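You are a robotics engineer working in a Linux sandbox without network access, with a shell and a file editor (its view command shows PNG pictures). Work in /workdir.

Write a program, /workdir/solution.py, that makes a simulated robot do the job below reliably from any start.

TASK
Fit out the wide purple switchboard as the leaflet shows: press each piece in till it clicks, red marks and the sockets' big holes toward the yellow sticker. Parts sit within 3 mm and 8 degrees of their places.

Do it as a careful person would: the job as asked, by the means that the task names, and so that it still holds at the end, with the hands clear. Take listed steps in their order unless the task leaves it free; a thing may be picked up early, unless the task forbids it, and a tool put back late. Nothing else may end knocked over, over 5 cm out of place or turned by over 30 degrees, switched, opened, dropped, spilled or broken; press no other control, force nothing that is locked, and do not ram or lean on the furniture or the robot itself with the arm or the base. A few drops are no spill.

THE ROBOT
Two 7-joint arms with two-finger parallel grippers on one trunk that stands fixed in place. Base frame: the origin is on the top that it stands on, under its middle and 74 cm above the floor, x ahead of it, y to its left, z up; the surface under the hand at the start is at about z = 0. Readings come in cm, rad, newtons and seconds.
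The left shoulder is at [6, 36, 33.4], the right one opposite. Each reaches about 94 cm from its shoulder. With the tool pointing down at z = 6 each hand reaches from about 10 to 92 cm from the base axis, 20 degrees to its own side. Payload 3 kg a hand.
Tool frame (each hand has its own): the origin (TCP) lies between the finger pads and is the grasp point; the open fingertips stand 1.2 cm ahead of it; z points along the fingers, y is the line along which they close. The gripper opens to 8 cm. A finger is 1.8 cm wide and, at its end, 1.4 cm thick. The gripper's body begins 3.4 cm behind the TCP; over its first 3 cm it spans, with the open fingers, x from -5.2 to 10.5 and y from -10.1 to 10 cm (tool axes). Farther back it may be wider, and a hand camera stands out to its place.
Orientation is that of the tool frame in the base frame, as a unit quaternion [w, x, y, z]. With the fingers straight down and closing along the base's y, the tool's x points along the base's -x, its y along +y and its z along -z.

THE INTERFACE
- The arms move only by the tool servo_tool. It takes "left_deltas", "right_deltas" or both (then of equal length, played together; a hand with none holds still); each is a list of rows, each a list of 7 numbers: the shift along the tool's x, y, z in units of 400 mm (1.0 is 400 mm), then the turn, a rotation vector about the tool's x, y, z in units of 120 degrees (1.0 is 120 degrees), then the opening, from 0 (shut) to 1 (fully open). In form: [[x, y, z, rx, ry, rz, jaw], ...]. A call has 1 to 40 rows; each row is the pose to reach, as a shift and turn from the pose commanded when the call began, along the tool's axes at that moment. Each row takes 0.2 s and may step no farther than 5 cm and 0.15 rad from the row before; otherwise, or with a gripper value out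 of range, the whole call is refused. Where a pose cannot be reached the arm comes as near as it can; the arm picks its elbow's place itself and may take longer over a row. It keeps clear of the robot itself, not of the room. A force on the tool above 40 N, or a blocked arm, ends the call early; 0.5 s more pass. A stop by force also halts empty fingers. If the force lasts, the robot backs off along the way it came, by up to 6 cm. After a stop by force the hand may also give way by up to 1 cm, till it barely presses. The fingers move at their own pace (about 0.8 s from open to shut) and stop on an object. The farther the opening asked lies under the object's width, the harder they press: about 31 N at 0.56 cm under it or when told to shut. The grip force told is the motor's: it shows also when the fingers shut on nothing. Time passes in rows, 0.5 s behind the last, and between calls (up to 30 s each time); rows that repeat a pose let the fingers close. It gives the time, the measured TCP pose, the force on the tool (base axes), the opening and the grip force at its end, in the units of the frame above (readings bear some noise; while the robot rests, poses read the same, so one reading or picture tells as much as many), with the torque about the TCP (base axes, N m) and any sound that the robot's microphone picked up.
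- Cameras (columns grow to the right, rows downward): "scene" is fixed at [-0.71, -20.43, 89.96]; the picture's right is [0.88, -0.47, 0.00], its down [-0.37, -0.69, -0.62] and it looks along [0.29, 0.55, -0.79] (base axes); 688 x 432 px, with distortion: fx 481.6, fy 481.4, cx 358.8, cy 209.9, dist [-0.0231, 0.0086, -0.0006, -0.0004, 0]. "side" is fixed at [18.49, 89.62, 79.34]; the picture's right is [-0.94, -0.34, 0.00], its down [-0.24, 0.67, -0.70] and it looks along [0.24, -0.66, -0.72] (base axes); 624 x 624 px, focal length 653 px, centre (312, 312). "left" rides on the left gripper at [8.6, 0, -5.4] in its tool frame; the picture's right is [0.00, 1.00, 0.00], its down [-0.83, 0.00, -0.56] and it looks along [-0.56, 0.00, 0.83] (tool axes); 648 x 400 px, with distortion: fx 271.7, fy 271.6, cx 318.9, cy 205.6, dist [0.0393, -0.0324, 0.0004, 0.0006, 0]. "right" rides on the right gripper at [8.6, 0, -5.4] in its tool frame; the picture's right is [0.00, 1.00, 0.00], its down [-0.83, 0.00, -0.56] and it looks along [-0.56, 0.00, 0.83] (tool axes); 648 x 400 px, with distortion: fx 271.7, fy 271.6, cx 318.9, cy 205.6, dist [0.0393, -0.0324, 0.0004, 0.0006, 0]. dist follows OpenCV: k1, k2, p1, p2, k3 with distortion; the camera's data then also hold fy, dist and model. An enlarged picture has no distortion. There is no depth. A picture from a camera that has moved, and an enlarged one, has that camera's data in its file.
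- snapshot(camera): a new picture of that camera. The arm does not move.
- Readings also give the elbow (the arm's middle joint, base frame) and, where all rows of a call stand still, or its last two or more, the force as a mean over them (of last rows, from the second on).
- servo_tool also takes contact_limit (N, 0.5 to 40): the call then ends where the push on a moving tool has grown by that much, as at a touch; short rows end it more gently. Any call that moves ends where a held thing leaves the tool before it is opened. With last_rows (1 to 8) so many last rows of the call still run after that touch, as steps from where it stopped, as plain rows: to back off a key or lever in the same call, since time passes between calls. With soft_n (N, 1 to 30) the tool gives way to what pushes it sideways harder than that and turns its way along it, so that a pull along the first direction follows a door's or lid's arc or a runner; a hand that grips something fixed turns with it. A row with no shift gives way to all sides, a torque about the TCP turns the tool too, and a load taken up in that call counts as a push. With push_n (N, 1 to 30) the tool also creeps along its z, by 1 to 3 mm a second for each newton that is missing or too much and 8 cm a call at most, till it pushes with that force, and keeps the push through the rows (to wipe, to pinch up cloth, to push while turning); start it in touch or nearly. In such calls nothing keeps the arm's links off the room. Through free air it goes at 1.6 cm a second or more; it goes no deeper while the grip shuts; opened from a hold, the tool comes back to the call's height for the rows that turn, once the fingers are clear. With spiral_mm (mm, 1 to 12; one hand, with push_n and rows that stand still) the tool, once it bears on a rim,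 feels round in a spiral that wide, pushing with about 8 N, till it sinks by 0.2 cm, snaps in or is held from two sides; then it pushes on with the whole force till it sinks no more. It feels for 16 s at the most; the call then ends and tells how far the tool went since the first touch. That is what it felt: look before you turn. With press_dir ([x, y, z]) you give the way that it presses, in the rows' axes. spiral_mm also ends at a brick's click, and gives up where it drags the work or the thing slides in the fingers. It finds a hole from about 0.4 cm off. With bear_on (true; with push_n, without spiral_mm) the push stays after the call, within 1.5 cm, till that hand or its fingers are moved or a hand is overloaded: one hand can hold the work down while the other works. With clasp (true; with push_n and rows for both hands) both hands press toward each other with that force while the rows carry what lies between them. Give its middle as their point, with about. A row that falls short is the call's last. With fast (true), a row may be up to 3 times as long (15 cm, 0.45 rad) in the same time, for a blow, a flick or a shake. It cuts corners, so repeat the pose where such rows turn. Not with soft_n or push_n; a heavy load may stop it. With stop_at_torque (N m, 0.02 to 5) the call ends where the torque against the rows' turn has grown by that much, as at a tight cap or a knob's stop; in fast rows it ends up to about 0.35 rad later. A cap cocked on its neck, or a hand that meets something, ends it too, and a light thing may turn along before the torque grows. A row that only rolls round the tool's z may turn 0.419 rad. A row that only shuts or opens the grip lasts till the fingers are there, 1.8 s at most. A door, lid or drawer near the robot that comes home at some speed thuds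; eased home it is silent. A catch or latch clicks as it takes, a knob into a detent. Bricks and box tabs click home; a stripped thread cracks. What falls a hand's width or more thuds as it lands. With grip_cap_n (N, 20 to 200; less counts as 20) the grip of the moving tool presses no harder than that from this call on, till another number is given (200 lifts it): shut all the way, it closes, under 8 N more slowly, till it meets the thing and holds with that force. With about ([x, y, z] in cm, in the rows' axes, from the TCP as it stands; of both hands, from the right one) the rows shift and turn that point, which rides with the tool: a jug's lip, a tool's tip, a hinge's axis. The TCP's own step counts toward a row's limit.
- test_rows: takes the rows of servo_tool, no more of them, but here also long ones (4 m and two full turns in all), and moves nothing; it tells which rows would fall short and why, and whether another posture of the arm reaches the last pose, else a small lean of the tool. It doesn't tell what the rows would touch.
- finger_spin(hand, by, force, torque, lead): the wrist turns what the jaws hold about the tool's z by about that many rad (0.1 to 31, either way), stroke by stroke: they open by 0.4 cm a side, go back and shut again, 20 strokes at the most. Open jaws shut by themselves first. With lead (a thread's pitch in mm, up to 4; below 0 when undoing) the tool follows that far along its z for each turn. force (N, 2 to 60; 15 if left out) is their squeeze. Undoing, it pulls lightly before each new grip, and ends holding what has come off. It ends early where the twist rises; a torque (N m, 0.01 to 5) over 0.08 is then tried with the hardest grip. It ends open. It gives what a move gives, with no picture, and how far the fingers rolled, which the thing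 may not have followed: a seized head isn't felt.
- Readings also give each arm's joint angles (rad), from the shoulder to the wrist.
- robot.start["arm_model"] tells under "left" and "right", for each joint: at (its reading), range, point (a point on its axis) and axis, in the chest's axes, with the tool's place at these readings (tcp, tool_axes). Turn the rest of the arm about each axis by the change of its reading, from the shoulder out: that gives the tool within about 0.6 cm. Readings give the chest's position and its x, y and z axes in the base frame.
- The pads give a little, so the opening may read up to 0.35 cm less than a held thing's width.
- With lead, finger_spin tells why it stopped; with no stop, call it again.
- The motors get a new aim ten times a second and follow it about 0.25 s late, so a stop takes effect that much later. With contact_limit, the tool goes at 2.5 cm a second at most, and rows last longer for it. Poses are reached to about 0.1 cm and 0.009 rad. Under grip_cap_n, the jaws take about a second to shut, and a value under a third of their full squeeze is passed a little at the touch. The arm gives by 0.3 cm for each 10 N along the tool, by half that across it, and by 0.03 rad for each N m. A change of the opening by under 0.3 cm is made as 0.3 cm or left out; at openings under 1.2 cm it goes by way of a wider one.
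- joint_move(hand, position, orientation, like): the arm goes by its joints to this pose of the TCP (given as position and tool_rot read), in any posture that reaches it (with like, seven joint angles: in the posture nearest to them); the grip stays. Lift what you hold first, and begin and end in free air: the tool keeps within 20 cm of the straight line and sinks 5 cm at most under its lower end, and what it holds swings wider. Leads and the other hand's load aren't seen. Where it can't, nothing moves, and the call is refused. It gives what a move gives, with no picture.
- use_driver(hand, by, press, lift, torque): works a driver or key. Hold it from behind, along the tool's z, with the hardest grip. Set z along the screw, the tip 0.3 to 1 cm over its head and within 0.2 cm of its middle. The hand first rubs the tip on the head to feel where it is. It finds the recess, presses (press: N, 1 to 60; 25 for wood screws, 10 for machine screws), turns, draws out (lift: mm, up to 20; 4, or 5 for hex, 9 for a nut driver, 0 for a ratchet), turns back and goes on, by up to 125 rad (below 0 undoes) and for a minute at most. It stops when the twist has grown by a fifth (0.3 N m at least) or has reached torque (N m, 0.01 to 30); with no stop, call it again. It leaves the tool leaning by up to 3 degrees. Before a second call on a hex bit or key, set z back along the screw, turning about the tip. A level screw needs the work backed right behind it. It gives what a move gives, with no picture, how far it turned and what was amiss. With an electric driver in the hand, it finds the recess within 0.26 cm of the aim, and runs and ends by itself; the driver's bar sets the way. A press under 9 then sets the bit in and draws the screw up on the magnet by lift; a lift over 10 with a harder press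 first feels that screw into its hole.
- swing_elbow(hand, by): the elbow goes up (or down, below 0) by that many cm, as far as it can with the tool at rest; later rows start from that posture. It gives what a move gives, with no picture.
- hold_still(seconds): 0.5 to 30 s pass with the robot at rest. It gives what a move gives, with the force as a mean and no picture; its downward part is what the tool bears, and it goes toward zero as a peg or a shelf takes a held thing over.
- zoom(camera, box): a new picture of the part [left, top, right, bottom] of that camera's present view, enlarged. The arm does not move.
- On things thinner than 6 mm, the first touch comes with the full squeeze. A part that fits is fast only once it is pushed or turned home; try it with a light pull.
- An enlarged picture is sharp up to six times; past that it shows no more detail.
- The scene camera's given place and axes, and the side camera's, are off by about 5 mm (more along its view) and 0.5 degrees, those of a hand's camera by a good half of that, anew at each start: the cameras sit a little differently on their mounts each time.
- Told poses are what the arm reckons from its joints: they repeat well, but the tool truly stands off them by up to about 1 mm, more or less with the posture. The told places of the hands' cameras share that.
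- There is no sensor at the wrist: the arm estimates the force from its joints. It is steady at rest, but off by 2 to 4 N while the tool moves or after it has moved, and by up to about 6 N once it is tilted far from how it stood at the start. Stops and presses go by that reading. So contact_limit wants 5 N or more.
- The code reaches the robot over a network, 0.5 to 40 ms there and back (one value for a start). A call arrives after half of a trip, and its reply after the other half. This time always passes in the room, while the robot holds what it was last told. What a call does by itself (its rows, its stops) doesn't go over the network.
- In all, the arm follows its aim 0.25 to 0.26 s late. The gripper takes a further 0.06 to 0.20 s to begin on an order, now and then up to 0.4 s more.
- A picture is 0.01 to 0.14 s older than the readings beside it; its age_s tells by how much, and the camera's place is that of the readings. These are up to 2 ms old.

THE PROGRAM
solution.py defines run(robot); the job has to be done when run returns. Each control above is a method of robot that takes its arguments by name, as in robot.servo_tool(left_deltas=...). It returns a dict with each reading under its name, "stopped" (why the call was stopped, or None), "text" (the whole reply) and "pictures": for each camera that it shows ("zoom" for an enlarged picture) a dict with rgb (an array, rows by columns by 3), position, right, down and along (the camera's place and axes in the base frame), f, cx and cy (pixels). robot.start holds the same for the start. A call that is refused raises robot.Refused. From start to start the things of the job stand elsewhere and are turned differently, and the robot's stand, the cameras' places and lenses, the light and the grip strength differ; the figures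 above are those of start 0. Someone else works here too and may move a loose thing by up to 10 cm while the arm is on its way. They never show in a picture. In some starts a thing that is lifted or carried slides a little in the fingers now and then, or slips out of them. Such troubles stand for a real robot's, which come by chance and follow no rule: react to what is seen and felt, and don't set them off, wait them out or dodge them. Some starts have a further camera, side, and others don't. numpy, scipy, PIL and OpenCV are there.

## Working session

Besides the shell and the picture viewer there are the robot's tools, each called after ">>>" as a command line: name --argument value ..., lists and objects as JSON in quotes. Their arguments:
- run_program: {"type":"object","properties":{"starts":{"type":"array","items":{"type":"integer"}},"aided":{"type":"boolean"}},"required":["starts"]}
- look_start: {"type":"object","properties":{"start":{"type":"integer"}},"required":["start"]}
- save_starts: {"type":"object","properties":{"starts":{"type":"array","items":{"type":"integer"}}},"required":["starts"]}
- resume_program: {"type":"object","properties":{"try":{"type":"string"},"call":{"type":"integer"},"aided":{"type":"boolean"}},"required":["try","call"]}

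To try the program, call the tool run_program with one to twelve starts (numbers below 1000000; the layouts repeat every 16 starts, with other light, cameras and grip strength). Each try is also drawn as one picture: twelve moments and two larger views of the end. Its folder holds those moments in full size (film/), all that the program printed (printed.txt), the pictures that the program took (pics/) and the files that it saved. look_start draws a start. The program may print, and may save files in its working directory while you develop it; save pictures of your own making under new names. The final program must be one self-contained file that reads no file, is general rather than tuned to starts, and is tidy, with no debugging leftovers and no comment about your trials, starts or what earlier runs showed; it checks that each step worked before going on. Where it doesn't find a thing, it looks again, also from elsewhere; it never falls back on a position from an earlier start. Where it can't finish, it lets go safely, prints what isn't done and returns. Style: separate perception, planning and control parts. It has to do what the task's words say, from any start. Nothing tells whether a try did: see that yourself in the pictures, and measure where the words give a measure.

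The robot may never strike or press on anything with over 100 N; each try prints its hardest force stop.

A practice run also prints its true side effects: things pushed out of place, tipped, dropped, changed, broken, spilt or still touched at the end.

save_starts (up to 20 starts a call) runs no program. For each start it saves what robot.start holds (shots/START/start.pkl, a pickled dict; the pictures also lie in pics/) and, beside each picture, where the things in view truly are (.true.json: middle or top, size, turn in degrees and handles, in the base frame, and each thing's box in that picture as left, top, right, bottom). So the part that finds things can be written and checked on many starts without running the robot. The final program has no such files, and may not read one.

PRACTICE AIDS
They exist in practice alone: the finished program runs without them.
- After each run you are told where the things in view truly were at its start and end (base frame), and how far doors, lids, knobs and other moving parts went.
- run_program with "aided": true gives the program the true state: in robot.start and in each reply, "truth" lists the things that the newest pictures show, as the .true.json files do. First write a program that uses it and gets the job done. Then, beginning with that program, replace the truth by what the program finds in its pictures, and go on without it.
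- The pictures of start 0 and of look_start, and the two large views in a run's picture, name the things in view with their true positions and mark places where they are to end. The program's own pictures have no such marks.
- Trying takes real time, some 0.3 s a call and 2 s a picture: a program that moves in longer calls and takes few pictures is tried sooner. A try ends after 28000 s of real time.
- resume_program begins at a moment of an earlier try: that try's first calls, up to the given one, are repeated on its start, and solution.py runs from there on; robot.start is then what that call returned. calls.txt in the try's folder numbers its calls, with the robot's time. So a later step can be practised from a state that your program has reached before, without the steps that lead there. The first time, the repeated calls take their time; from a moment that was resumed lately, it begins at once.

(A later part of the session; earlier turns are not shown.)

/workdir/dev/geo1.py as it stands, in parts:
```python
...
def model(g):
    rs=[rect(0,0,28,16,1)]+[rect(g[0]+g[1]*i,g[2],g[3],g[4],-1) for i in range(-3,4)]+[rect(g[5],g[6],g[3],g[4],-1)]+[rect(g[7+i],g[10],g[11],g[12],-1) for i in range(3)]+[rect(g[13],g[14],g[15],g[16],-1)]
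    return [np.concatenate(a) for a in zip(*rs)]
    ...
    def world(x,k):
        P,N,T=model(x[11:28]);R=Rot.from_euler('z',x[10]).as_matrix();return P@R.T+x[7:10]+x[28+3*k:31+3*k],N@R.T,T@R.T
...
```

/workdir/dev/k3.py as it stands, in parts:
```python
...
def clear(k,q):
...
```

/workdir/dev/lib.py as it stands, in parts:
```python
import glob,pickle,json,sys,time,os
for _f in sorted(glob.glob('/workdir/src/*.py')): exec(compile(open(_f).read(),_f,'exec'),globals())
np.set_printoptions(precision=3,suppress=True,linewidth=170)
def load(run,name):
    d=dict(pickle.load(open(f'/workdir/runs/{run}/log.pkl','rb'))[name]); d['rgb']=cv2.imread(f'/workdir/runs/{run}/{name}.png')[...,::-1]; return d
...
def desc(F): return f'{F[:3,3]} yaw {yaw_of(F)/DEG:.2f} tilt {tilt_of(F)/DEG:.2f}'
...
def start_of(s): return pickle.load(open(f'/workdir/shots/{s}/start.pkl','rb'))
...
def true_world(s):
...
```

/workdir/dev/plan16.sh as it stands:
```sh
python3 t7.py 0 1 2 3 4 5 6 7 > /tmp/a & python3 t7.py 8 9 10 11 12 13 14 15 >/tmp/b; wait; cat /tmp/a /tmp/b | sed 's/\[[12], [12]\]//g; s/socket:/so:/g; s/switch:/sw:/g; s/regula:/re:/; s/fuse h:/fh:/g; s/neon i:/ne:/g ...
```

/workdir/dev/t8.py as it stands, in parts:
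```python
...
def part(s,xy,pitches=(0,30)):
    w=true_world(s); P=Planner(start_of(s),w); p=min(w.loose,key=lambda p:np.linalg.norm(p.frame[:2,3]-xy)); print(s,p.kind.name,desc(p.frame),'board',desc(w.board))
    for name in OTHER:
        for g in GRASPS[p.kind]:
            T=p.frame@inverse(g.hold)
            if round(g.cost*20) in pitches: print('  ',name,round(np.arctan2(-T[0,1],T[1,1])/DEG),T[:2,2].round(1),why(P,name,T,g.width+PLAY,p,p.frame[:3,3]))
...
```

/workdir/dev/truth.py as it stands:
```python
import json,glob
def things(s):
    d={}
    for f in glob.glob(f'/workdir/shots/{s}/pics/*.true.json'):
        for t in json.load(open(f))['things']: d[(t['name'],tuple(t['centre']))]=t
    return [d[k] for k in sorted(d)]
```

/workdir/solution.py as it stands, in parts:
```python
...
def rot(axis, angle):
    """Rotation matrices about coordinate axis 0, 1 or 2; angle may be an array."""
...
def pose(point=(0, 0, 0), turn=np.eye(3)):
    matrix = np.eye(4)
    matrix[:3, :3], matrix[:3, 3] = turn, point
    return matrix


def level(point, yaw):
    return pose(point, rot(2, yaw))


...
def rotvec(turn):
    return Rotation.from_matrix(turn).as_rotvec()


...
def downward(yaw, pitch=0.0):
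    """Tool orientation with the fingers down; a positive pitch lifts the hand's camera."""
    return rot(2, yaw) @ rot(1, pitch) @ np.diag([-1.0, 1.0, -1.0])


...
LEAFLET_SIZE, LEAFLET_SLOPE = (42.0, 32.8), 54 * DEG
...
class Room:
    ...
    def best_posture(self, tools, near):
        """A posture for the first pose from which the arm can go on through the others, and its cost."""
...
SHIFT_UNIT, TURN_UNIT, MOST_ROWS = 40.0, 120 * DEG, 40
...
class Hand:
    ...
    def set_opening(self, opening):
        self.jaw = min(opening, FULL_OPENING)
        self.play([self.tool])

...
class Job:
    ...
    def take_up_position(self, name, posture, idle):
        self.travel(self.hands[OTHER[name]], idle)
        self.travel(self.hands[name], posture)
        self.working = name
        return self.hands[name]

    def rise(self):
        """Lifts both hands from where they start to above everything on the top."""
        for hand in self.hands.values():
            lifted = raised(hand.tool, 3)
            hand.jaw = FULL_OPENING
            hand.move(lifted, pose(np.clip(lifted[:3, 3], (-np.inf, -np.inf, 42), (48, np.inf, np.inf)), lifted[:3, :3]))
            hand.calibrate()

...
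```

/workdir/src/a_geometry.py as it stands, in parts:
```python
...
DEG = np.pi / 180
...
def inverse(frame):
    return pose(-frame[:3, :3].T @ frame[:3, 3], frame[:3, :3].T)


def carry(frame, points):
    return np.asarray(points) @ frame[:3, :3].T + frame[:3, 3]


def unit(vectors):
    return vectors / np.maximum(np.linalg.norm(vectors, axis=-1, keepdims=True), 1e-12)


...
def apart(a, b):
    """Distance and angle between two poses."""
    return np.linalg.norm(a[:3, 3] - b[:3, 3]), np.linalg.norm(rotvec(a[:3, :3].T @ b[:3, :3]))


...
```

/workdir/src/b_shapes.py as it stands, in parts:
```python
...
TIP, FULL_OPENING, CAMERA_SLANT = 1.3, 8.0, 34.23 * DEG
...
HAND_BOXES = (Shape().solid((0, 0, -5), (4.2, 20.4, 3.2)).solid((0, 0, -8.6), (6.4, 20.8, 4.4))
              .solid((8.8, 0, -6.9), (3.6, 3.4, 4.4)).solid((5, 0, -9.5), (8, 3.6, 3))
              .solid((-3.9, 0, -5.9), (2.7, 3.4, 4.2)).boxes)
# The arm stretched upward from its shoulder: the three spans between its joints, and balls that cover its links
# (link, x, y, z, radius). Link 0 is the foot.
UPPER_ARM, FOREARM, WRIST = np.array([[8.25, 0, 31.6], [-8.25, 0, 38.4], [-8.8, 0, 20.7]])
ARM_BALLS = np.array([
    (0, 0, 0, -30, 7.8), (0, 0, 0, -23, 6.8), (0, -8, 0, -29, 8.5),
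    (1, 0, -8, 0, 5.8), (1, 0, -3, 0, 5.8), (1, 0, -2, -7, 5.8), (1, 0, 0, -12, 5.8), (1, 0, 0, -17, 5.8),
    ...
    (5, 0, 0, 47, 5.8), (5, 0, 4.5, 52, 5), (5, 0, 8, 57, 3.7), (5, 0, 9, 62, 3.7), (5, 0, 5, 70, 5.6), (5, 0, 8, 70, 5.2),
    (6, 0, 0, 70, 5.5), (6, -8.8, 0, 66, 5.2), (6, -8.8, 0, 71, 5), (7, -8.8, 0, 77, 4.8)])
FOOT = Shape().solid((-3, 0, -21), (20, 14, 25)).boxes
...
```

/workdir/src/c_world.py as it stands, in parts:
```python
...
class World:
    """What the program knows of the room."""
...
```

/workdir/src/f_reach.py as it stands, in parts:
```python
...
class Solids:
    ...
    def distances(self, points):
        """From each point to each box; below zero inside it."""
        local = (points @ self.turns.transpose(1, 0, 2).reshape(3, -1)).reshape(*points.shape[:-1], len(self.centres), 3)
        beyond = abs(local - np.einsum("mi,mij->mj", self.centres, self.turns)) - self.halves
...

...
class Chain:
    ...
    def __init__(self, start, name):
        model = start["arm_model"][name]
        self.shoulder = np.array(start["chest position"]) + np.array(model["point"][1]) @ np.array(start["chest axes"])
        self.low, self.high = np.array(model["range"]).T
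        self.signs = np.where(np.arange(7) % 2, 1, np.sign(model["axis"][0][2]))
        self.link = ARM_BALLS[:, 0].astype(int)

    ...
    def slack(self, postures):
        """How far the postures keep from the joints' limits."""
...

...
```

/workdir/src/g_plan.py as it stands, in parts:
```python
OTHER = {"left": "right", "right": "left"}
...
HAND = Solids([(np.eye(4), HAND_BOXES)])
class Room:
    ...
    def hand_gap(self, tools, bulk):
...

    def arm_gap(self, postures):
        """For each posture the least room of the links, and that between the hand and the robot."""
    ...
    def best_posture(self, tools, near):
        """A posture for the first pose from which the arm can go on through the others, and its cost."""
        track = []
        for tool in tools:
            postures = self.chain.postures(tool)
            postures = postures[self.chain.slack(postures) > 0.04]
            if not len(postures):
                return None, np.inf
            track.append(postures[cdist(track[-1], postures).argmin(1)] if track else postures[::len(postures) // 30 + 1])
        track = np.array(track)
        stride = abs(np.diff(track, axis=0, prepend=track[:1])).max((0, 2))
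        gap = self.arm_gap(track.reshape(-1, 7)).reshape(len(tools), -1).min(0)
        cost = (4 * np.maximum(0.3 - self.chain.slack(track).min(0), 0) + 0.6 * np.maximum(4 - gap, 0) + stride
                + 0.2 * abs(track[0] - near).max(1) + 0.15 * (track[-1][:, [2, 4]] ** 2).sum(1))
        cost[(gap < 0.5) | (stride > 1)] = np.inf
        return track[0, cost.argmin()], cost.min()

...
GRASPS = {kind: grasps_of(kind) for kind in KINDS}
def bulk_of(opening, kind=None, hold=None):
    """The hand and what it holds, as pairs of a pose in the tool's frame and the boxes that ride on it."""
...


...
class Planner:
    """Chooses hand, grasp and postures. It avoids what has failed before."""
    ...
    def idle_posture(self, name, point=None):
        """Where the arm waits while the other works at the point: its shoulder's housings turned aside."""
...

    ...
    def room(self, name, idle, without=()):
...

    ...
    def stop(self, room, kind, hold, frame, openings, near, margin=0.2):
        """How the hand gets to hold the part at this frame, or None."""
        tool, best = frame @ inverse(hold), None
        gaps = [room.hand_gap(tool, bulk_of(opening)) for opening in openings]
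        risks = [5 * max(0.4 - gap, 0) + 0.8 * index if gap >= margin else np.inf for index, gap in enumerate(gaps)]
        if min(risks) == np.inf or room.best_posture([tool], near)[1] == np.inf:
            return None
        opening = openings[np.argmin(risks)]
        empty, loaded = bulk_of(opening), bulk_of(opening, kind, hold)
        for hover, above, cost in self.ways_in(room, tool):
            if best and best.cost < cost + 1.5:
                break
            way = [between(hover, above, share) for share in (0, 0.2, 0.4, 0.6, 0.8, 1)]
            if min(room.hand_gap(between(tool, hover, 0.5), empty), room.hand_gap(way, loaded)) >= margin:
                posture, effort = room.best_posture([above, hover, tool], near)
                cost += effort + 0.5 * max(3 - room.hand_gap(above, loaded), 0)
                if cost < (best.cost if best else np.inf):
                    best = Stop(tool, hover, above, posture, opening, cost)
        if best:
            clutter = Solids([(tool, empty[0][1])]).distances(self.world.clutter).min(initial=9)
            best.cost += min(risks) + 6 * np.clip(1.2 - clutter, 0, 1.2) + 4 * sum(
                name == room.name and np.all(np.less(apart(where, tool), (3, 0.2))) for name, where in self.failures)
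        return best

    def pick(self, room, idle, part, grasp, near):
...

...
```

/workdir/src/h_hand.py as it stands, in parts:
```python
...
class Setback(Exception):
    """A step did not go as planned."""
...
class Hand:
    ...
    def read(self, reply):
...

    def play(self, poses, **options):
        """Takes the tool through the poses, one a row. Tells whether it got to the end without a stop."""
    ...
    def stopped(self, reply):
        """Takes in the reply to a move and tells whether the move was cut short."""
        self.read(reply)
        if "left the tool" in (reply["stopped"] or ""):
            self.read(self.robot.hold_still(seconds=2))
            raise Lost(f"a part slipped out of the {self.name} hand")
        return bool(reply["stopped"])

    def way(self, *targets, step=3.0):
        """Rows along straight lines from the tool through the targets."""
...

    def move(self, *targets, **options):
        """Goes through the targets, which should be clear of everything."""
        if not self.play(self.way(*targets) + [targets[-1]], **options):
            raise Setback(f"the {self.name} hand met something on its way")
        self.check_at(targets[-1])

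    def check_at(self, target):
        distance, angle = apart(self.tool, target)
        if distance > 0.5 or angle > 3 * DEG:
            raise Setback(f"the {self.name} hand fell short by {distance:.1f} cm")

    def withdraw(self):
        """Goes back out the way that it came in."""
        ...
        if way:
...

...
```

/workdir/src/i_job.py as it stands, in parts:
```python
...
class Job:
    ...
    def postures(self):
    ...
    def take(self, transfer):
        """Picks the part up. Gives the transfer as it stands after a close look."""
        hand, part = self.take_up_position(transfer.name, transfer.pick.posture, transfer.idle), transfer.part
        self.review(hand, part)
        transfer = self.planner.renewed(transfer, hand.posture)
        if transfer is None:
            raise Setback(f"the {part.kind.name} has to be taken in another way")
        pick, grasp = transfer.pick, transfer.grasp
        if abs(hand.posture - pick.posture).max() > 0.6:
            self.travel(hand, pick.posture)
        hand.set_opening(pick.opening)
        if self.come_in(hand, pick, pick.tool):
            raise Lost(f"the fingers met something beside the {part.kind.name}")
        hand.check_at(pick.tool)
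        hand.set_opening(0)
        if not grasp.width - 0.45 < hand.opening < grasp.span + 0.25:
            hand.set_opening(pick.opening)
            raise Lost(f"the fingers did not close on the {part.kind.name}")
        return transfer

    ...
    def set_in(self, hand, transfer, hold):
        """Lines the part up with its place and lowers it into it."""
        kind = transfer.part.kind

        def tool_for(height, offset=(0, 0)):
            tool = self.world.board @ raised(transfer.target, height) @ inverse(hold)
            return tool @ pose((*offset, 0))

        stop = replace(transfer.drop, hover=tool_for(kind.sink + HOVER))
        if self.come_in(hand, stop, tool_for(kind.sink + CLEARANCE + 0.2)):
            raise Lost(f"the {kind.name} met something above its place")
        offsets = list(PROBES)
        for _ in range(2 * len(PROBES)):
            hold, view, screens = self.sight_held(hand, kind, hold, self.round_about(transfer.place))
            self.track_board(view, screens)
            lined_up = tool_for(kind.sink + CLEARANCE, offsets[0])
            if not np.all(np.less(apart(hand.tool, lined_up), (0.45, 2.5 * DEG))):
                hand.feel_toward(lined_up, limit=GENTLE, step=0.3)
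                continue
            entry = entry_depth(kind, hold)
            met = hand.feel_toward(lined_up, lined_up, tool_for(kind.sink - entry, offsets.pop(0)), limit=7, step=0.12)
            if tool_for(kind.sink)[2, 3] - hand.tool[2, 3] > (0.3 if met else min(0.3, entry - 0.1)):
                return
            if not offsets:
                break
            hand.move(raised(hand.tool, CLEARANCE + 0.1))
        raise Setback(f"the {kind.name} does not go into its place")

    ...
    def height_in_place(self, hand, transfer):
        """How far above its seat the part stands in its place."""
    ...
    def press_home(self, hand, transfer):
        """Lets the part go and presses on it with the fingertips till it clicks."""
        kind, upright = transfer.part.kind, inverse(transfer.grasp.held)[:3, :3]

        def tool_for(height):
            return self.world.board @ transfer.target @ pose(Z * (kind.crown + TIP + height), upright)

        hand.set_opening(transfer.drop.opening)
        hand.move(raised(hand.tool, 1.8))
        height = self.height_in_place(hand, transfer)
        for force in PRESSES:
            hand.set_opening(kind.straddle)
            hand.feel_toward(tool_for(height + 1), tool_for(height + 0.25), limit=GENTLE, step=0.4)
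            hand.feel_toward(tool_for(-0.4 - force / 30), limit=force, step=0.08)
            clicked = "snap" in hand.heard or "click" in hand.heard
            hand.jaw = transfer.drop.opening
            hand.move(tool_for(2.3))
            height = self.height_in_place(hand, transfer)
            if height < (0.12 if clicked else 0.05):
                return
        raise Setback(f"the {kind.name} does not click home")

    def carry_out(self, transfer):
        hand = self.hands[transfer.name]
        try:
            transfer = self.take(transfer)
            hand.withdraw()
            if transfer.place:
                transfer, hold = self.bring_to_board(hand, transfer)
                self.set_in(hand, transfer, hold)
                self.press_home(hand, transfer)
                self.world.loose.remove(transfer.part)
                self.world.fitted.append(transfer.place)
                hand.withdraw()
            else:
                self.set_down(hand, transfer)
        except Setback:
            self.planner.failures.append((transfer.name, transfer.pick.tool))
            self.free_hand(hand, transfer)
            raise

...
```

```bash
cd /workdir; python3 - <<'EOF'
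import re
def sub(f,a,b):
    s=open(f).read(); assert s.count(a)==1,(f,a,s.count(a)); open(f,'w').write(s.replace(a,b))
sub('src/b_shapes.py',"(0, 0, 0, -23, 6.8)","(0, 0, 0, -23, 9.8)")
sub('src/b_shapes.py',"(6, 0, 0, 70, 5.5), (6, -8.8","(6, 0, 0, 70, 8), (6, -8.8")
sub('src/b_shapes.py',"# (link, x, y, z, radius). Link 0 is the foot.","# (link, x, y, z, radius). Link 0 is the foot. Round the foot and the wrist the robot keeps more room than they take.")
sub('src/f_reach.py',"""        self.low, self.high = np.array(model["range"]).T
""","""        self.low, self.high = np.array(model["range"]).T
        self.high[3] -= 0.08
""")
sub('src/f_reach.py',"cost[(gap < 0.5) | (stride > 1)] = np.inf","cost[(gap < 1.5) | (stride > 1)] = np.inf")
sub('src/h_hand.py',"""        if not self.play(self.way(*targets) + [targets[-1]], **options):
            raise Setback(f"the {self.name} hand met something on its way")
        self.check_at(targets[-1])

    def check_at(self, target):
        distance, angle = apart(self.tool, target)
        if distance > 0.5 or angle > 3 * DEG:
            raise Setback(f"the {self.name} hand fell short by {distance:.1f} cm")
""","""        for way in (targets, targets[-1:]):
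            if not self.play(self.way(*way) + [targets[-1]]):
                raise Setback(f"the {self.name} hand met something on its way")
            if self.is_at(targets[-1]):
                return
        raise Setback(f"the {self.name} hand fell short")

    def is_at(self, target, distance=0.5, angle=3 * DEG):
        return bool(np.all(np.less(apart(self.tool, target), (distance, angle))))
""")
sub('src/h_hand.py',"def move(self, *targets, **options):","def move(self, *targets):")
sub('src/h_hand.py',"""        if "left the tool" in (reply["stopped"] or ""):
            self.read(self.robot.hold_still(seconds=2))
""","""        if "left the tool" in (reply["stopped"] or "") and self.jaw == 0:
            self.jaw = max(self.opening, 0.5)
            self.read(self.robot.hold_still(seconds=2))
""")
sub('src/i_job.py',"""        hand.check_at(pick.tool)
""","""        if not hand.is_at(pick.tool):
            raise Setback(f"the {hand.name} hand does not reach the {part.kind.name}")
""")
sub('src/i_job.py',"if not np.all(np.less(apart(hand.tool, lined_up), (0.45, 2.5 * DEG))):","if not hand.is_at(lined_up, 0.45, 2.5 * DEG):")
sub('src/i_job.py',"tool_for(-0.4 - force / 30)","tool_for(-1.2 - force / 30)")
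sub('src/i_job.py',"""            height = self.height_in_place(hand, transfer)
            if height < (0.12 if clicked else 0.05):
""","""            before, height = height, self.height_in_place(hand, transfer)
            if height < 0.06 or clicked and height < min(0.2, before):
""")
sub('src/i_job.py',"""        hand = self.hands[transfer.name]
        try:
            transfer = self.take(transfer)
            hand.withdraw()
""","""        hand, stop = self.hands[transfer.name], transfer.pick
        try:
            transfer = self.take(transfer)
            hand.withdraw()
            stop = transfer.drop
""")
sub('src/i_job.py',"self.planner.failures.append((transfer.name, transfer.pick.tool))","self.planner.failures.append((transfer.name, stop.tool))")
sub('src/g_plan.py',"+ 4 * sum(","+ 6 * sum(")
EOF
cd dev; OMP_NUM_THREADS=1 bash plan16.sh
```

```text
0 13 s so:r1.1 so:r1.8 re:r3.8 fh:r0.9 sw:l5.4 sw:l7.5 sw:r7.5 S[15.  25.2]c4.5 sw:r2.4 sw:r3.0 S[23.5 32.2]c0.0 sw:r2.6 sw:r4.6 S[21.5 39.4]c1.5 sw:r2.6 bl:l4.9 ne:r2.6 knob:r0.9 fuse:r0.7
1 7 s so:r2.0 so:l1.5 re:l0.8 fh:l2.2 sw:r2.4 sw:r2.6 sw:r3.1 sw:r4.6 sw:l5.0 bl:l3.1[2, 3] S[55.1 32.8]c1.5 bl:l2.5 ne:r3.5 knob:r2.8 fuse:r2.5
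2 12 s so:l3.1 so:r3.6 re:r1.1 fh:r2.8 S[14.  21.3]c1.5 fh:l2.3 sw:l5.6 sw:l5.8 sw:l6.0 sw:l6.9 sw:l7.6 bl:l1.6 S[47.5 62.4]c0.0 bl:r2.5 ne:l7.5 knob:r2.7 fuse:l5.2
3 8 s so:l1.8 so:l2.1 re:l1.6 fh:r2.8 S[12.7  1. ]c0.8 fh:r1.4 sw:r2.7 sw:r2.4 sw:r3.2 sw:r6.5 S[20.  26.9]c3.8 sw:r3.2 sw:r1.5 S[39.6 32.5]c0.0 sw:r2.7 bl:l0.9 S[54.3 42.6]c0.0 bl:l3.0 ne:l5.0 knob:l1.5 fuse:r2.2
4 10 s so:r2.6 so:l2.2 re:l0.5 fh:l2.3 sw:r2.5 sw:r4.5 sw:l3.8 sw:r3.1 S[10.  17.3]c0.0 sw:l3.3 sw:r7.0 S[ 3.2 23.2]c1.5 sw:l2.8 bl:r2.9 ne:l5.0 knob:r1.6 fuse:l2.3 S[20.2  1.9]c0.8 fuse:l2.3
5 13 s so:r2.1 so:r2.2 re:r1.0 fh:r0.9 sw:r2.5 sw:l2.9 S[38.  38.2]c0.0 sw:r4.0 sw:l5.0 sw:l6.8 sw:l8.5 bl:l4.7 ne:r2.6 knob:r1.3 fuse:r4.9 S[15.4 27.3]c1.5 fuse:r1.2
6 15 s so:r0.8 so:r1.0 re:r1.1 fh:r1.6 sw:l5.8 sw:r3.8 S[10.5 22.4]c0.8 sw:r2.6 sw:l7.8 sw:l6.2 S[16.2 46.5]c2.2 sw:r2.8 sw:l2.0 S[59.8 52.1]c0.8 sw:r3.2 bl:r2.6 S[21.  30.3]c0.0 bl:r2.5 ne:r2.5 S[11.1  4.6]c0.8 ne:r2.6 knob:r1.1 fuse:r0.6
7 9 s so:r1.6 so:l1.3 re:l0.7 fh:l1.6 sw:r2.5 sw:r3.6 sw:r2.5 S[28.3 32.9]c0.0 sw:r3.5 sw:r1.5 S[42.1 32.5]c0.0 sw:r3.1 sw:l3.9 S[25.1 42. ]c2.2 sw:l3.0 bl:l3.9 ne:r4.1 knob:l0.7 fuse:l1.8
8 5 s so:r2.3 so:l1.4 re:l1.0 fh:l1.6 sw:r2.6 sw:r3.0 sw:r4.8 sw:l3.6 sw:r5.3 S[21.2 39.1]c0.8 sw:r3.7 bl:r2.6 ne:r2.4 knob:r0.5 fuse:l1.8
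9 9 s so:l1.1 so:l0.6 S[ 45.7 -10.7]c0.0 so:l0.7 re:l0.5 fh:l2.5 sw:r2.7 sw:r3.2 sw:r3.7 sw:l3.3 sw:r3.8 S[17.6 26.3]c0.8 sw:r3.4 bl:r4.2 ne:l3.4 S[ 6.7 -7.4]c0.8 ne:r2.6 knob:l1.1 fuse:l1.3
10 16 s so:r1.1 so:r1.7 re:r1.2 fh:r1.4 sw:l6.0 sw:l7.7 sw:r11.3 S[19.6 29.2]c7.5 sw:r2.8 sw:l2.5 S[39.8 44.5]c0.0 sw:r2.6 sw:l4.9 S[17.3 47.7]c2.2 sw:r2.9 bl:l3.6 ne:l4.9 knob:l1.7 fuse:l2.7
11 9 s so:l1.6 so:l1.7 re:l1.5 fh:l1.3 sw:r2.4 sw:r2.8 sw:r3.3 sw:r3.9 sw:r4.3 bl:l3.2 ne:r3.3 S[9.5 4.7]c1.5 ne:r2.9 knob:r1.9 fuse:r3.7 S[11.8 21.7]c0.8 fuse:r1.0
12 11 s so:r1.5 so:l5.6 re:l1.1 fh:l2.4 sw:r3.1 sw:r3.2 sw:r4.4 sw:r3.2 S[24.2 35.6]c0.0 sw:r3.1 sw:l3.0[2, 3] S[57.8 36.6]c1.5 sw:l3.3 bl:r3.0 ne:r5.8 knob:l1.1 fuse:r6.1 S[ 7.9 22.9]c1.5 fuse:r1.5
13 14 s so:l5.8 S[11.6 -0.6]c4.5 so:l1.9 so:l3.0 S[ 14.7 -23.5]c0.8 so:l2.2 re:l2.8 S[ 50.3 -13.8]c1.5 regula:l0.7 fh:l3.7 sw:r2.5 sw:r2.4 sw:r3.1 sw:r4.6 sw:l6.7 S[19.8 38. ]c2.2 sw:l2.8 bl:FAIL[array([12.2, 25. ])] ne:r3.6 knob:l0.7 fuse:l2.5
14 10 s so:r2.0 so:l1.3 re:l1.0 fh:r1.0 sw:r2.3 sw:r2.7 sw:r2.9 S[24.1 36.7]c0.8 sw:r3.7 sw:l8.5[2, 3] S[57.1 38. ]c6.0 sw:l3.5 sw:FAIL[array([17.9, 27.9])] bl:l3.7 ne:r3.2 knob:l1.1 fuse:l3.1
15 13 s so:r1.7 so:r3.4 re:l2.4 fh:l1.6 sw:r2.5 sw:r2.6 sw:r3.5 S[13.7 22.7]c0.8 sw:r3.3 sw:r2.3 S[23.8 38.4]c0.8 sw:r3.4 sw:l2.1 S[53.9 41. ]c0.8 sw:l3.0 bl:l3.8 ne:l1.2 S[ 12.9 -11. ]c0.0 ne:l0.9 S[33. -9.]c0.0 ne:l0.6 S[33. -9.]c0.0 knob:l0.5 fuse:r0.8Traceback (most recent call last):
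  File "<stdin>", line 11, in <module>
  File "<stdin>", line 3, in sub
AssertionError: ('src/f_reach.py', 'cost[(gap < 0.5) | (stride > 1)] = np.inf', 0)
```

```bash
cd /workdir; cat > dev/ed.py <<'EOF'
import glob
def sub(a,b,n=1):
    fs=[f for f in sorted(glob.glob('/workdir/src/*.py')) if a in open(f).read()]
    assert len(fs)==1 and open(fs[0]).read().count(a)==n,(a,fs,[open(f).read().count(a) for f in fs])
    s=open(fs[0]).read(); open(fs[0],'w').write(s.replace(a,b))
def swap(start,end,new):
    """replace from the start marker up to (not including) the end marker"""
    fs=[f for f in sorted(glob.glob('/workdir/src/*.py')) if start in open(f).read()]
    assert len(fs)==1,(start,fs)
    s=open(fs[0]).read(); assert s.count(start)==1,start; i=s.index(start); j=s.index(end,i+1) if end else len(s)
    open(fs[0],'w').write(s[:i]+new+s[j:])
EOF
cd dev; python3 - <<'EOF'
from ed import *
sub("cost[(gap < 0.5) | (stride > 1)] = np.inf","cost[(gap < 1.2) | (stride > 1)] = np.inf")
sub("""        if not self.play(self.way(*targets) + [targets[-1]], **options):
            raise Setback(f"the {self.name} hand met something on its way")
        self.check_at(targets[-1])

    def check_at(self, target):
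        distance, angle = apart(self.tool, target)
        if distance > 0.5 or angle > 3 * DEG:
            raise Setback(f"the {self.name} hand fell short by {distance:.1f} cm")
""","""        for way in (targets, targets[-1:]):
            if not self.play(self.way(*way) + [targets[-1]]):
                raise Setback(f"the {self.name} hand met something on its way")
            if self.is_at(targets[-1]):
                return
        raise Setback(f"the {self.name} hand fell short")

    def is_at(self, target, distance=0.5, angle=3 * DEG):
        return bool(np.all(np.less(apart(self.tool, target), (distance, angle))))
""")
sub("def move(self, *targets, **options):","def move(self, *targets):")
sub("""        if "left the tool" in (reply["stopped"] or ""):
            self.read(self.robot.hold_still(seconds=2))
""","""        if "left the tool" in (reply["stopped"] or "") and self.jaw == 0:
            self.jaw = FULL_OPENING
            self.read(self.robot.hold_still(seconds=2))
""")
sub("""        hand.check_at(pick.tool)
""","""        if not hand.is_at(pick.tool):
            raise Setback(f"the {hand.name} hand does not reach the {part.kind.name}")
""")
sub("if not np.all(np.less(apart(hand.tool, lined_up), (0.45, 2.5 * DEG))):","if not hand.is_at(lined_up, 0.45, 2.5 * DEG):")
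sub("tool_for(-0.4 - force / 30)","tool_for(-1.2 - force / 30)")
sub("""            height = self.height_in_place(hand, transfer)
            if height < (0.12 if clicked else 0.05):
""","""            before, height = height, self.height_in_place(hand, transfer)
            if height < 0.06 or clicked and height < min(0.2, before):
""")
sub("""        hand = self.hands[transfer.name]
        try:
            transfer = self.take(transfer)
            hand.withdraw()
""","""        hand, stop = self.hands[transfer.name], transfer.pick
        try:
            transfer = self.take(transfer)
            hand.withdraw()
            stop = transfer.drop
""")
sub("self.planner.failures.append((transfer.name, transfer.pick.tool))","self.planner.failures.append((transfer.name, stop.tool))")
sub("+ 4 * sum(","+ 6 * sum(")
sub("self.jaw = FULL_OPENING\n            self.read","self.jaw = max(self.opening, 0.5)\n            self.read")
EOF
cat > t27.py <<'EOF'
from lib import *
for s,xy in ((13,(12.2,25)),(14,(17.9,27.9)),(10,(19.6,29.2))):
    w=true_world(s); P=Planner(start_of(s),w); part=min(w.loose,key=lambda p:np.linalg.norm(p.frame[:2,3]-xy))
    w.loose=[part]; print(s,desc(part.frame),desc(w.board))
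    res=[]
    for name in OTHER:
        idle=P.idle_posture(OTHER[name],part.frame[:3,3]); room=P.room(name,idle,(part,))
        for g in GRASPS[part.kind]:
            tool=part.frame@inverse(g.hold); hg=room.hand_gap(tool,bulk_of(g.span+.7))
            if hg<0.2: continue
            qs=room.chain.postures(tool); qs=qs[room.chain.slack(qs)>.04]
            if len(qs): res.append((room.arm_gap(qs).max(),name,g.cost,g.width,hg,tool[:3,2],tool[:3,0]))
    for r in sorted(res,key=lambda r:-r[0])[:6]: print('  ',*[np.round(x,2) if not isinstance(x,str) else x for x in r])
EOF
python3 t27.py
```

```text
13 [12.2 25.   0. ] yaw -20.00 tilt 0.00 [30.4 10.4  5. ] yaw -88.00 tilt 0.00
   -0.37 right 2.25 2.7 0.46 [ 0.24  0.66 -0.71] [0.24 0.66 0.71]
   -0.37 left 2.25 2.7 0.46 [ 0.24  0.66 -0.71] [0.24 0.66 0.71]
   -0.74 right 1.5 2.7 0.55 [ 0.17  0.47 -0.87] [-0.3  -0.81 -0.5 ]
   -0.74 left 1.5 2.7 0.55 [ 0.17  0.47 -0.87] [-0.3  -0.81 -0.5 ]
   -0.88 right 6.0 5.8 0.33 [-0.58  0.41 -0.71] [-0.58  0.41  0.71]
   -0.88 left 6.0 5.8 0.33 [-0.58  0.41 -0.71] [-0.58  0.41  0.71]
14 [17.9 27.9  0. ] yaw 46.00 tilt 0.00 [31.5  9.5  5. ] yaw -90.00 tilt 0.00
   0.11 right 8.25 2.7 0.68 [-0.07  0.25 -0.97] [ 0.27 -0.93 -0.26]
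   0.11 left 8.25 2.7 0.68 [-0.07  0.25 -0.97] [ 0.27 -0.93 -0.26]
   -0.2 right 6.75 2.7 0.44 [-0.12 -0.07 -0.99] [ 0.52 -0.86  0.  ]
   -0.2 left 6.75 2.7 0.44 [-0.12 -0.07 -0.99] [ 0.52 -0.86  0.  ]
   -0.38 right 10.5 2.7 0.38 [ 0.03  0.14 -0.99] [ 0.97 -0.24  0.  ]
   -0.38 left 10.5 2.7 0.38 [ 0.03  0.14 -0.99] [ 0.97 -0.24  0.  ]
10 [19.6 29.2  0. ] yaw 52.00 tilt 0.00 [36.5 24.5  5. ] yaw -90.00 tilt 0.00
   1.29 right 7.5 2.7 0.24 [-0.04  0.29 -0.96] [ 0.58 -0.77 -0.26]
   1.29 left 7.5 2.7 0.24 [-0.04  0.29 -0.96] [ 0.58 -0.77 -0.26]
   0.36 right 10.5 2.7 0.38 [ 0.02  0.14 -0.99] [ 0.99 -0.14  0.  ]
   0.36 left 10.5 2.7 0.38 [ 0.02  0.14 -0.99] [ 0.99 -0.14  0.  ]
   0.2 right 3.0 2.7 0.48 [-0.09 -0.11 -0.99] [ 0.79 -0.62  0.  ]
   0.2 left 3.0 2.7 0.48 [-0.09 -0.11 -0.99] [ 0.79 -0.62  0.  ]
```

```bash
cd /workdir; cat > dev/x_clear.py <<'EOF'

import pickle,time,re
def run(robot):
    job=Job(robot); job.rise(); P=job.planner; out=[]
    def rows_to(h,poses):
        steps=inverse(h.tool)@np.array(poses)
        return np.c_[steps[:,:3,3]/SHIFT_UNIT,rotvec(steps[:,:3,:3])/TURN_UNIT,np.full(len(steps),.55)].tolist()
    job.world.leaflets=[level((66,24,0),-np.pi/2)@pose(-Y*9.65,rot(0,LEAFLET_SLOPE))]
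    job.world.board=level((35,20,5),-np.pi/2)
    rng=np.random.default_rng(int(robot.start['right_position'][0]*100))
    S=P.chains['left'].shoulder*(1,1,0)
    for k in range(16):
        name='right' if k<12 else 'left'
        th0=rng.uniform(-75,-25)*DEG; yaw0=k*np.pi/2+rng.uniform(0,1.5)
        d=rot(2,th0)[:,0]; idle=P.idle_posture(OTHER[name],S+d*15); room=P.room(name,idle)
        q,c=room.best_posture([pose(S+d*27+Z*12,downward(yaw0)),pose(S+d*24+Z*3,downward(yaw0))],job.hands[name].posture)
        if c==np.inf: continue
        try: h=job.take_up_position(name,q,idle); h.set_opening(4.4)
        except Setback: continue
        for i in range(50):
            th=th0+rng.uniform(-15,15)*DEG; d=rot(2,th)[:,0]; R=downward(yaw0+rng.uniform(-.8,.8),rng.choice([0,0,-15,-30,15,30,45])*DEG)
            way=[pose(S+d*r+Z*2.2,R) for r in np.r_[24,np.linspace(22,7,39)]]
            t=robot.test_rows(**{name+'_deltas':rows_to(h,way)})['text']
            out.append(dict(name=name,way=way,text=t,q=h.posture,other=job.hands[OTHER[name]].posture))
        pickle.dump((out,robot.start),open('clear.pkl','wb'))
EOF
cat src/*.py dev/x_clear.py > solution.py
```

```text
(no output)
```

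>>> run_program --starts '[13]' --aided true

```text
start 13: the program ran to its end; ended at 92 s after 646 calls; force stops 4, the hardest at 44 N; side effects: none; picture: runs/019_start13/film.png
truly, at the start (base frame, cm): wide purple switchboard middle [30.4, 10.4, 2.5], turned -88.0 degrees; clip-in switch middle [30.6, 32.4, 1.1], turned -70.0 degrees; clip-in switch middle [14.3, 8.6, 1.1], turned -105.0 degrees; clip-in switch middle [12.6, 15.8, 1.1], turned 0.0 degrees; clip-in switch middle [39.7, 33.3, 1.1], turned -30.0 degrees; clip-in switch middle [19.8, 38.0, 1.1], turned 49.0 degrees; clip-in blank middle [12.2, 25.0, 0.9], turned -20.0 degrees; neon indicator middle [39.3, -21.1, 1.1], turned 166.0 degrees; clip-in socket middle [14.7, -23.5, 0.8], turned 138.0 degrees; clip-in socket middle [11.6, -0.6, 0.8], turned 120.0 degrees; fan regulator middle [50.3, -13.8, 2.0], turned 7.0 degrees; fuse holder middle [4.7, -13.2, 0.9], turned 60.0 degrees; regulator knob middle [26.5, -13.7, 0.9], turned -115.0 degrees; blue fuse middle [19.4, -11.4, 1.4], turned -144.0 degrees; long side middle [45.0, 51.0, 2.0], turned -2.0 degrees; long side middle [45.0, 57.5, 2.0], turned 2.0 degrees
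truly, at the end (base frame, cm): wide purple switchboard middle [30.4, 10.4, 2.5], turned -88.0 degrees; clip-in switch middle [30.6, 32.4, 1.1], turned -70.0 degrees; clip-in switch middle [14.3, 8.6, 1.1], turned -105.0 degrees; clip-in switch middle [12.6, 15.8, 1.1], turned 0.0 degrees; clip-in switch middle [39.7, 33.3, 1.1], turned -30.0 degrees; clip-in switch middle [19.8, 38.0, 1.1], turned 49.0 degrees; clip-in blank middle [12.2, 25.0, 0.9], turned -20.0 degrees; neon indicator middle [39.3, -21.1, 1.1], turned 166.0 degrees; clip-in socket middle [14.7, -23.5, 0.8], turned 138.0 degrees; clip-in socket middle [11.6, -0.6, 0.8], turned 120.0 degrees; fan regulator middle [50.3, -13.8, 2.0], turned 7.0 degrees; fuse holder middle [4.7, -13.2, 0.9], turned 60.0 degrees; regulator knob middle [26.5, -13.7, 0.9], turned -115.0 degrees; blue fuse middle [19.4, -11.4, 1.4], turned -144.0 degrees
```

```bash
cd /workdir/dev; cat > t28.py <<'EOF'
from lib import *
from collections import Counter
from scipy.optimize import least_squares
out,st=pickle.load(open('../runs/019_start13/clear.pkl','rb')); P=Planner(st,World()); S=P.chains['left'].shoulder*(1,1,0)
D=[];c=Counter()
for o in out:
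    m=re.search(r'\(row (\d+): (.*?); short by ([\d.]+) cm',o['text'])
    if not m: c['ok']+=1; continue
    n=int(m[1]); c[o['name'],m[2][:30],n>2]+=1
    if n>2 and 'body' in m[2]:
        T=o['way'][n-1].copy(); d=unit((T[:3,3]-S)*(1,1,0)); T[:3,3]+=d*float(m[3]); D.append((o['name'],T,o['text']))
print(c)
pickle.dump((D,S),open('/tmp/D.pkl','wb'))
for name in OTHER:
  G=np.array([HAND.distances(carry(inverse(T),[S+Z*10.4]))[0] for n,T,_ in D if n==name])
  if len(G):
    for b in range(5):
        g=G.min(1)[G.argmin(1)==b]
        if len(g): print(name,b,len(g),np.percentile(g,[0,10,30,50,70,90,100]).round(1))
R=np.array([(np.linalg.norm((T[:3,3]-S)[:2]),np.arcsin(T[2,0])/DEG,np.degrees(np.arctan2(np.cross(T[:3,1],unit(T[:3,3]-S))[2],abs(T[:3,1]@unit(T[:3,3]-S)))),n=='left') for n,T,_ in D]); print(R[np.argsort(R[:,0])][:25].round(1).tolist())
EOF
python3 t28.py
```

```text
Counter({('right', "the arm would meet the robot's", True): 476, ('right', "the arm would meet the robot's", False): 85, ('right', 'joint 7 at its end (1 is at th', False): 21, ('right', 'joint 2, 7 at its end (1 is at', False): 7, ('right', 'the arm would meet the other a', False): 6, ('right', 'the arm is stretched', False): 4, ('right', 'the arm would meet the other a', True): 1})
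right 0 8 [10.2 10.3 10.3 10.3 10.4 10.5 10.7]
right 1 300 [ 8.3  9.   9.4  9.7 10.  10.3 11.4]
right 2 87 [ 9.4  9.6  9.8 10.  10.1 10.5 10.8]
right 3 6 [ 9.9  9.9 10.  10.1 10.1 10.5 10.8]
right 4 75 [10.2 10.3 10.3 10.4 10.6 11.1 11.4]
[[12.7, -30.0, 86.2, 0.0], [12.7, -30.0, 83.3, 0.0], [12.7, -30.0, 87.3, 0.0], [12.8, -30.0, 79.6, 0.0], [12.8, -30.0, 79.7, 0.0], [13.0, -30.0, 72.7, 0.0], [13.0, -30.0, 71.2, 0.0], [13.0, -30.0, 71.1, 0.0], [13.1, -30.0, 56.7, 0.0], [13.1, -30.0, 55.1, 0.0], [13.1, -30.0, 49.6, 0.0], [13.1, -30.0, 68.5, 0.0], [13.1, -30.0, 72.5, 0.0], [13.1, -30.0, 66.4, 0.0], [13.2, -30.0, 53.5, 0.0], [13.2, -30.0, 50.3, 0.0], [13.2, -30.0, 55.3, 0.0], [13.2, -30.0, 60.0, 0.0], [13.2, -30.0, 48.5, 0.0], [13.4, -30.0, 45.3, 0.0], [13.5, 45.0, -44.5, 0.0], [13.5, 45.0, -44.6, 0.0], [13.6, -30.0, 47.8, 0.0], [13.7, 45.0, -54.7, 0.0], [13.8, 45.0, -59.2, 0.0]]
```

```bash
cd /workdir/dev; cat > t29.py <<'EOF'
from lib import *
from scipy.optimize import least_squares
D,S=pickle.load(open('/tmp/D.pkl','rb')); Ts=[T for n,T,_ in D]; n1=len(Ts)
for run in ('018_start0','018_start3'):
    out,st=pickle.load(open(f'../runs/{run}/clear.pkl','rb'))
    Ts+=[o['tool'] for o in out if o['name']=='right' and 'body' in re.search(r'\(row \d+: (.*?);',o['text'])[1]]
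Ti=np.array([inverse(T) for T in Ts])
def res(p,boxes=None):
    pts=S+np.array([[p[0],p[1],z] for z in np.linspace(p[2],p[3],8)])
    L=np.einsum('nij,kj->nki',Ti[:,:3,:3],pts)+Ti[:,None,:3,3]
    B=HAND_BOXES.copy(); B[1,1]+=p[5:8]; B[2,1]+=p[8]; B[0,1]+=p[9];B[4,1]+=p[10]
    e=abs(L[:,:,None]-B[:,0])-B[:,1]
    return np.r_[np.linalg.norm(np.maximum(e,0),axis=-1).min((1,2))-p[4],.5*p[5:],.01*(p[2]-5)]
for free in ([0,1,3,4],[0,1,2,3,4],range(11)):
    p0=np.r_[0,0,5,10,10,np.zeros(6)]; free=list(free)
    def f(x): p=p0.copy(); p[free]=x; p[2]=p[2] if 2 in free else p[3]; return res(p)
    r=least_squares(f,p0[free],loss='soft_l1',f_scale=.2); print(r.x.round(2),np.percentile(r.fun[:n1],[1,10,50,90,99]).round(2),np.percentile(r.fun[n1:-7],[0,10,50,90]).round(2))
EOF
python3 t29.py; grep -c . ../runs/019_start13/calls.txt
```

```text
[ 0.12 -0.15  9.82  9.79] [-1.5  -0.82 -0.02  0.54  1.28] [-0.05  0.37  0.89  1.49]
[ 0.6  -0.61  7.98 12.1   9.06] [-1.45 -0.75  0.    0.52  1.29] [-0.75 -0.33  0.25  0.91]
[ 0.47 -0.55  9.14 11.8   9.96 -0.55 -1.65 -0.41 -0.55 -0.35 -0.22] [-0.96 -0.27 -0.01  0.46  1.06] [-0.84 -0.57  0.05  0.53]
646
```

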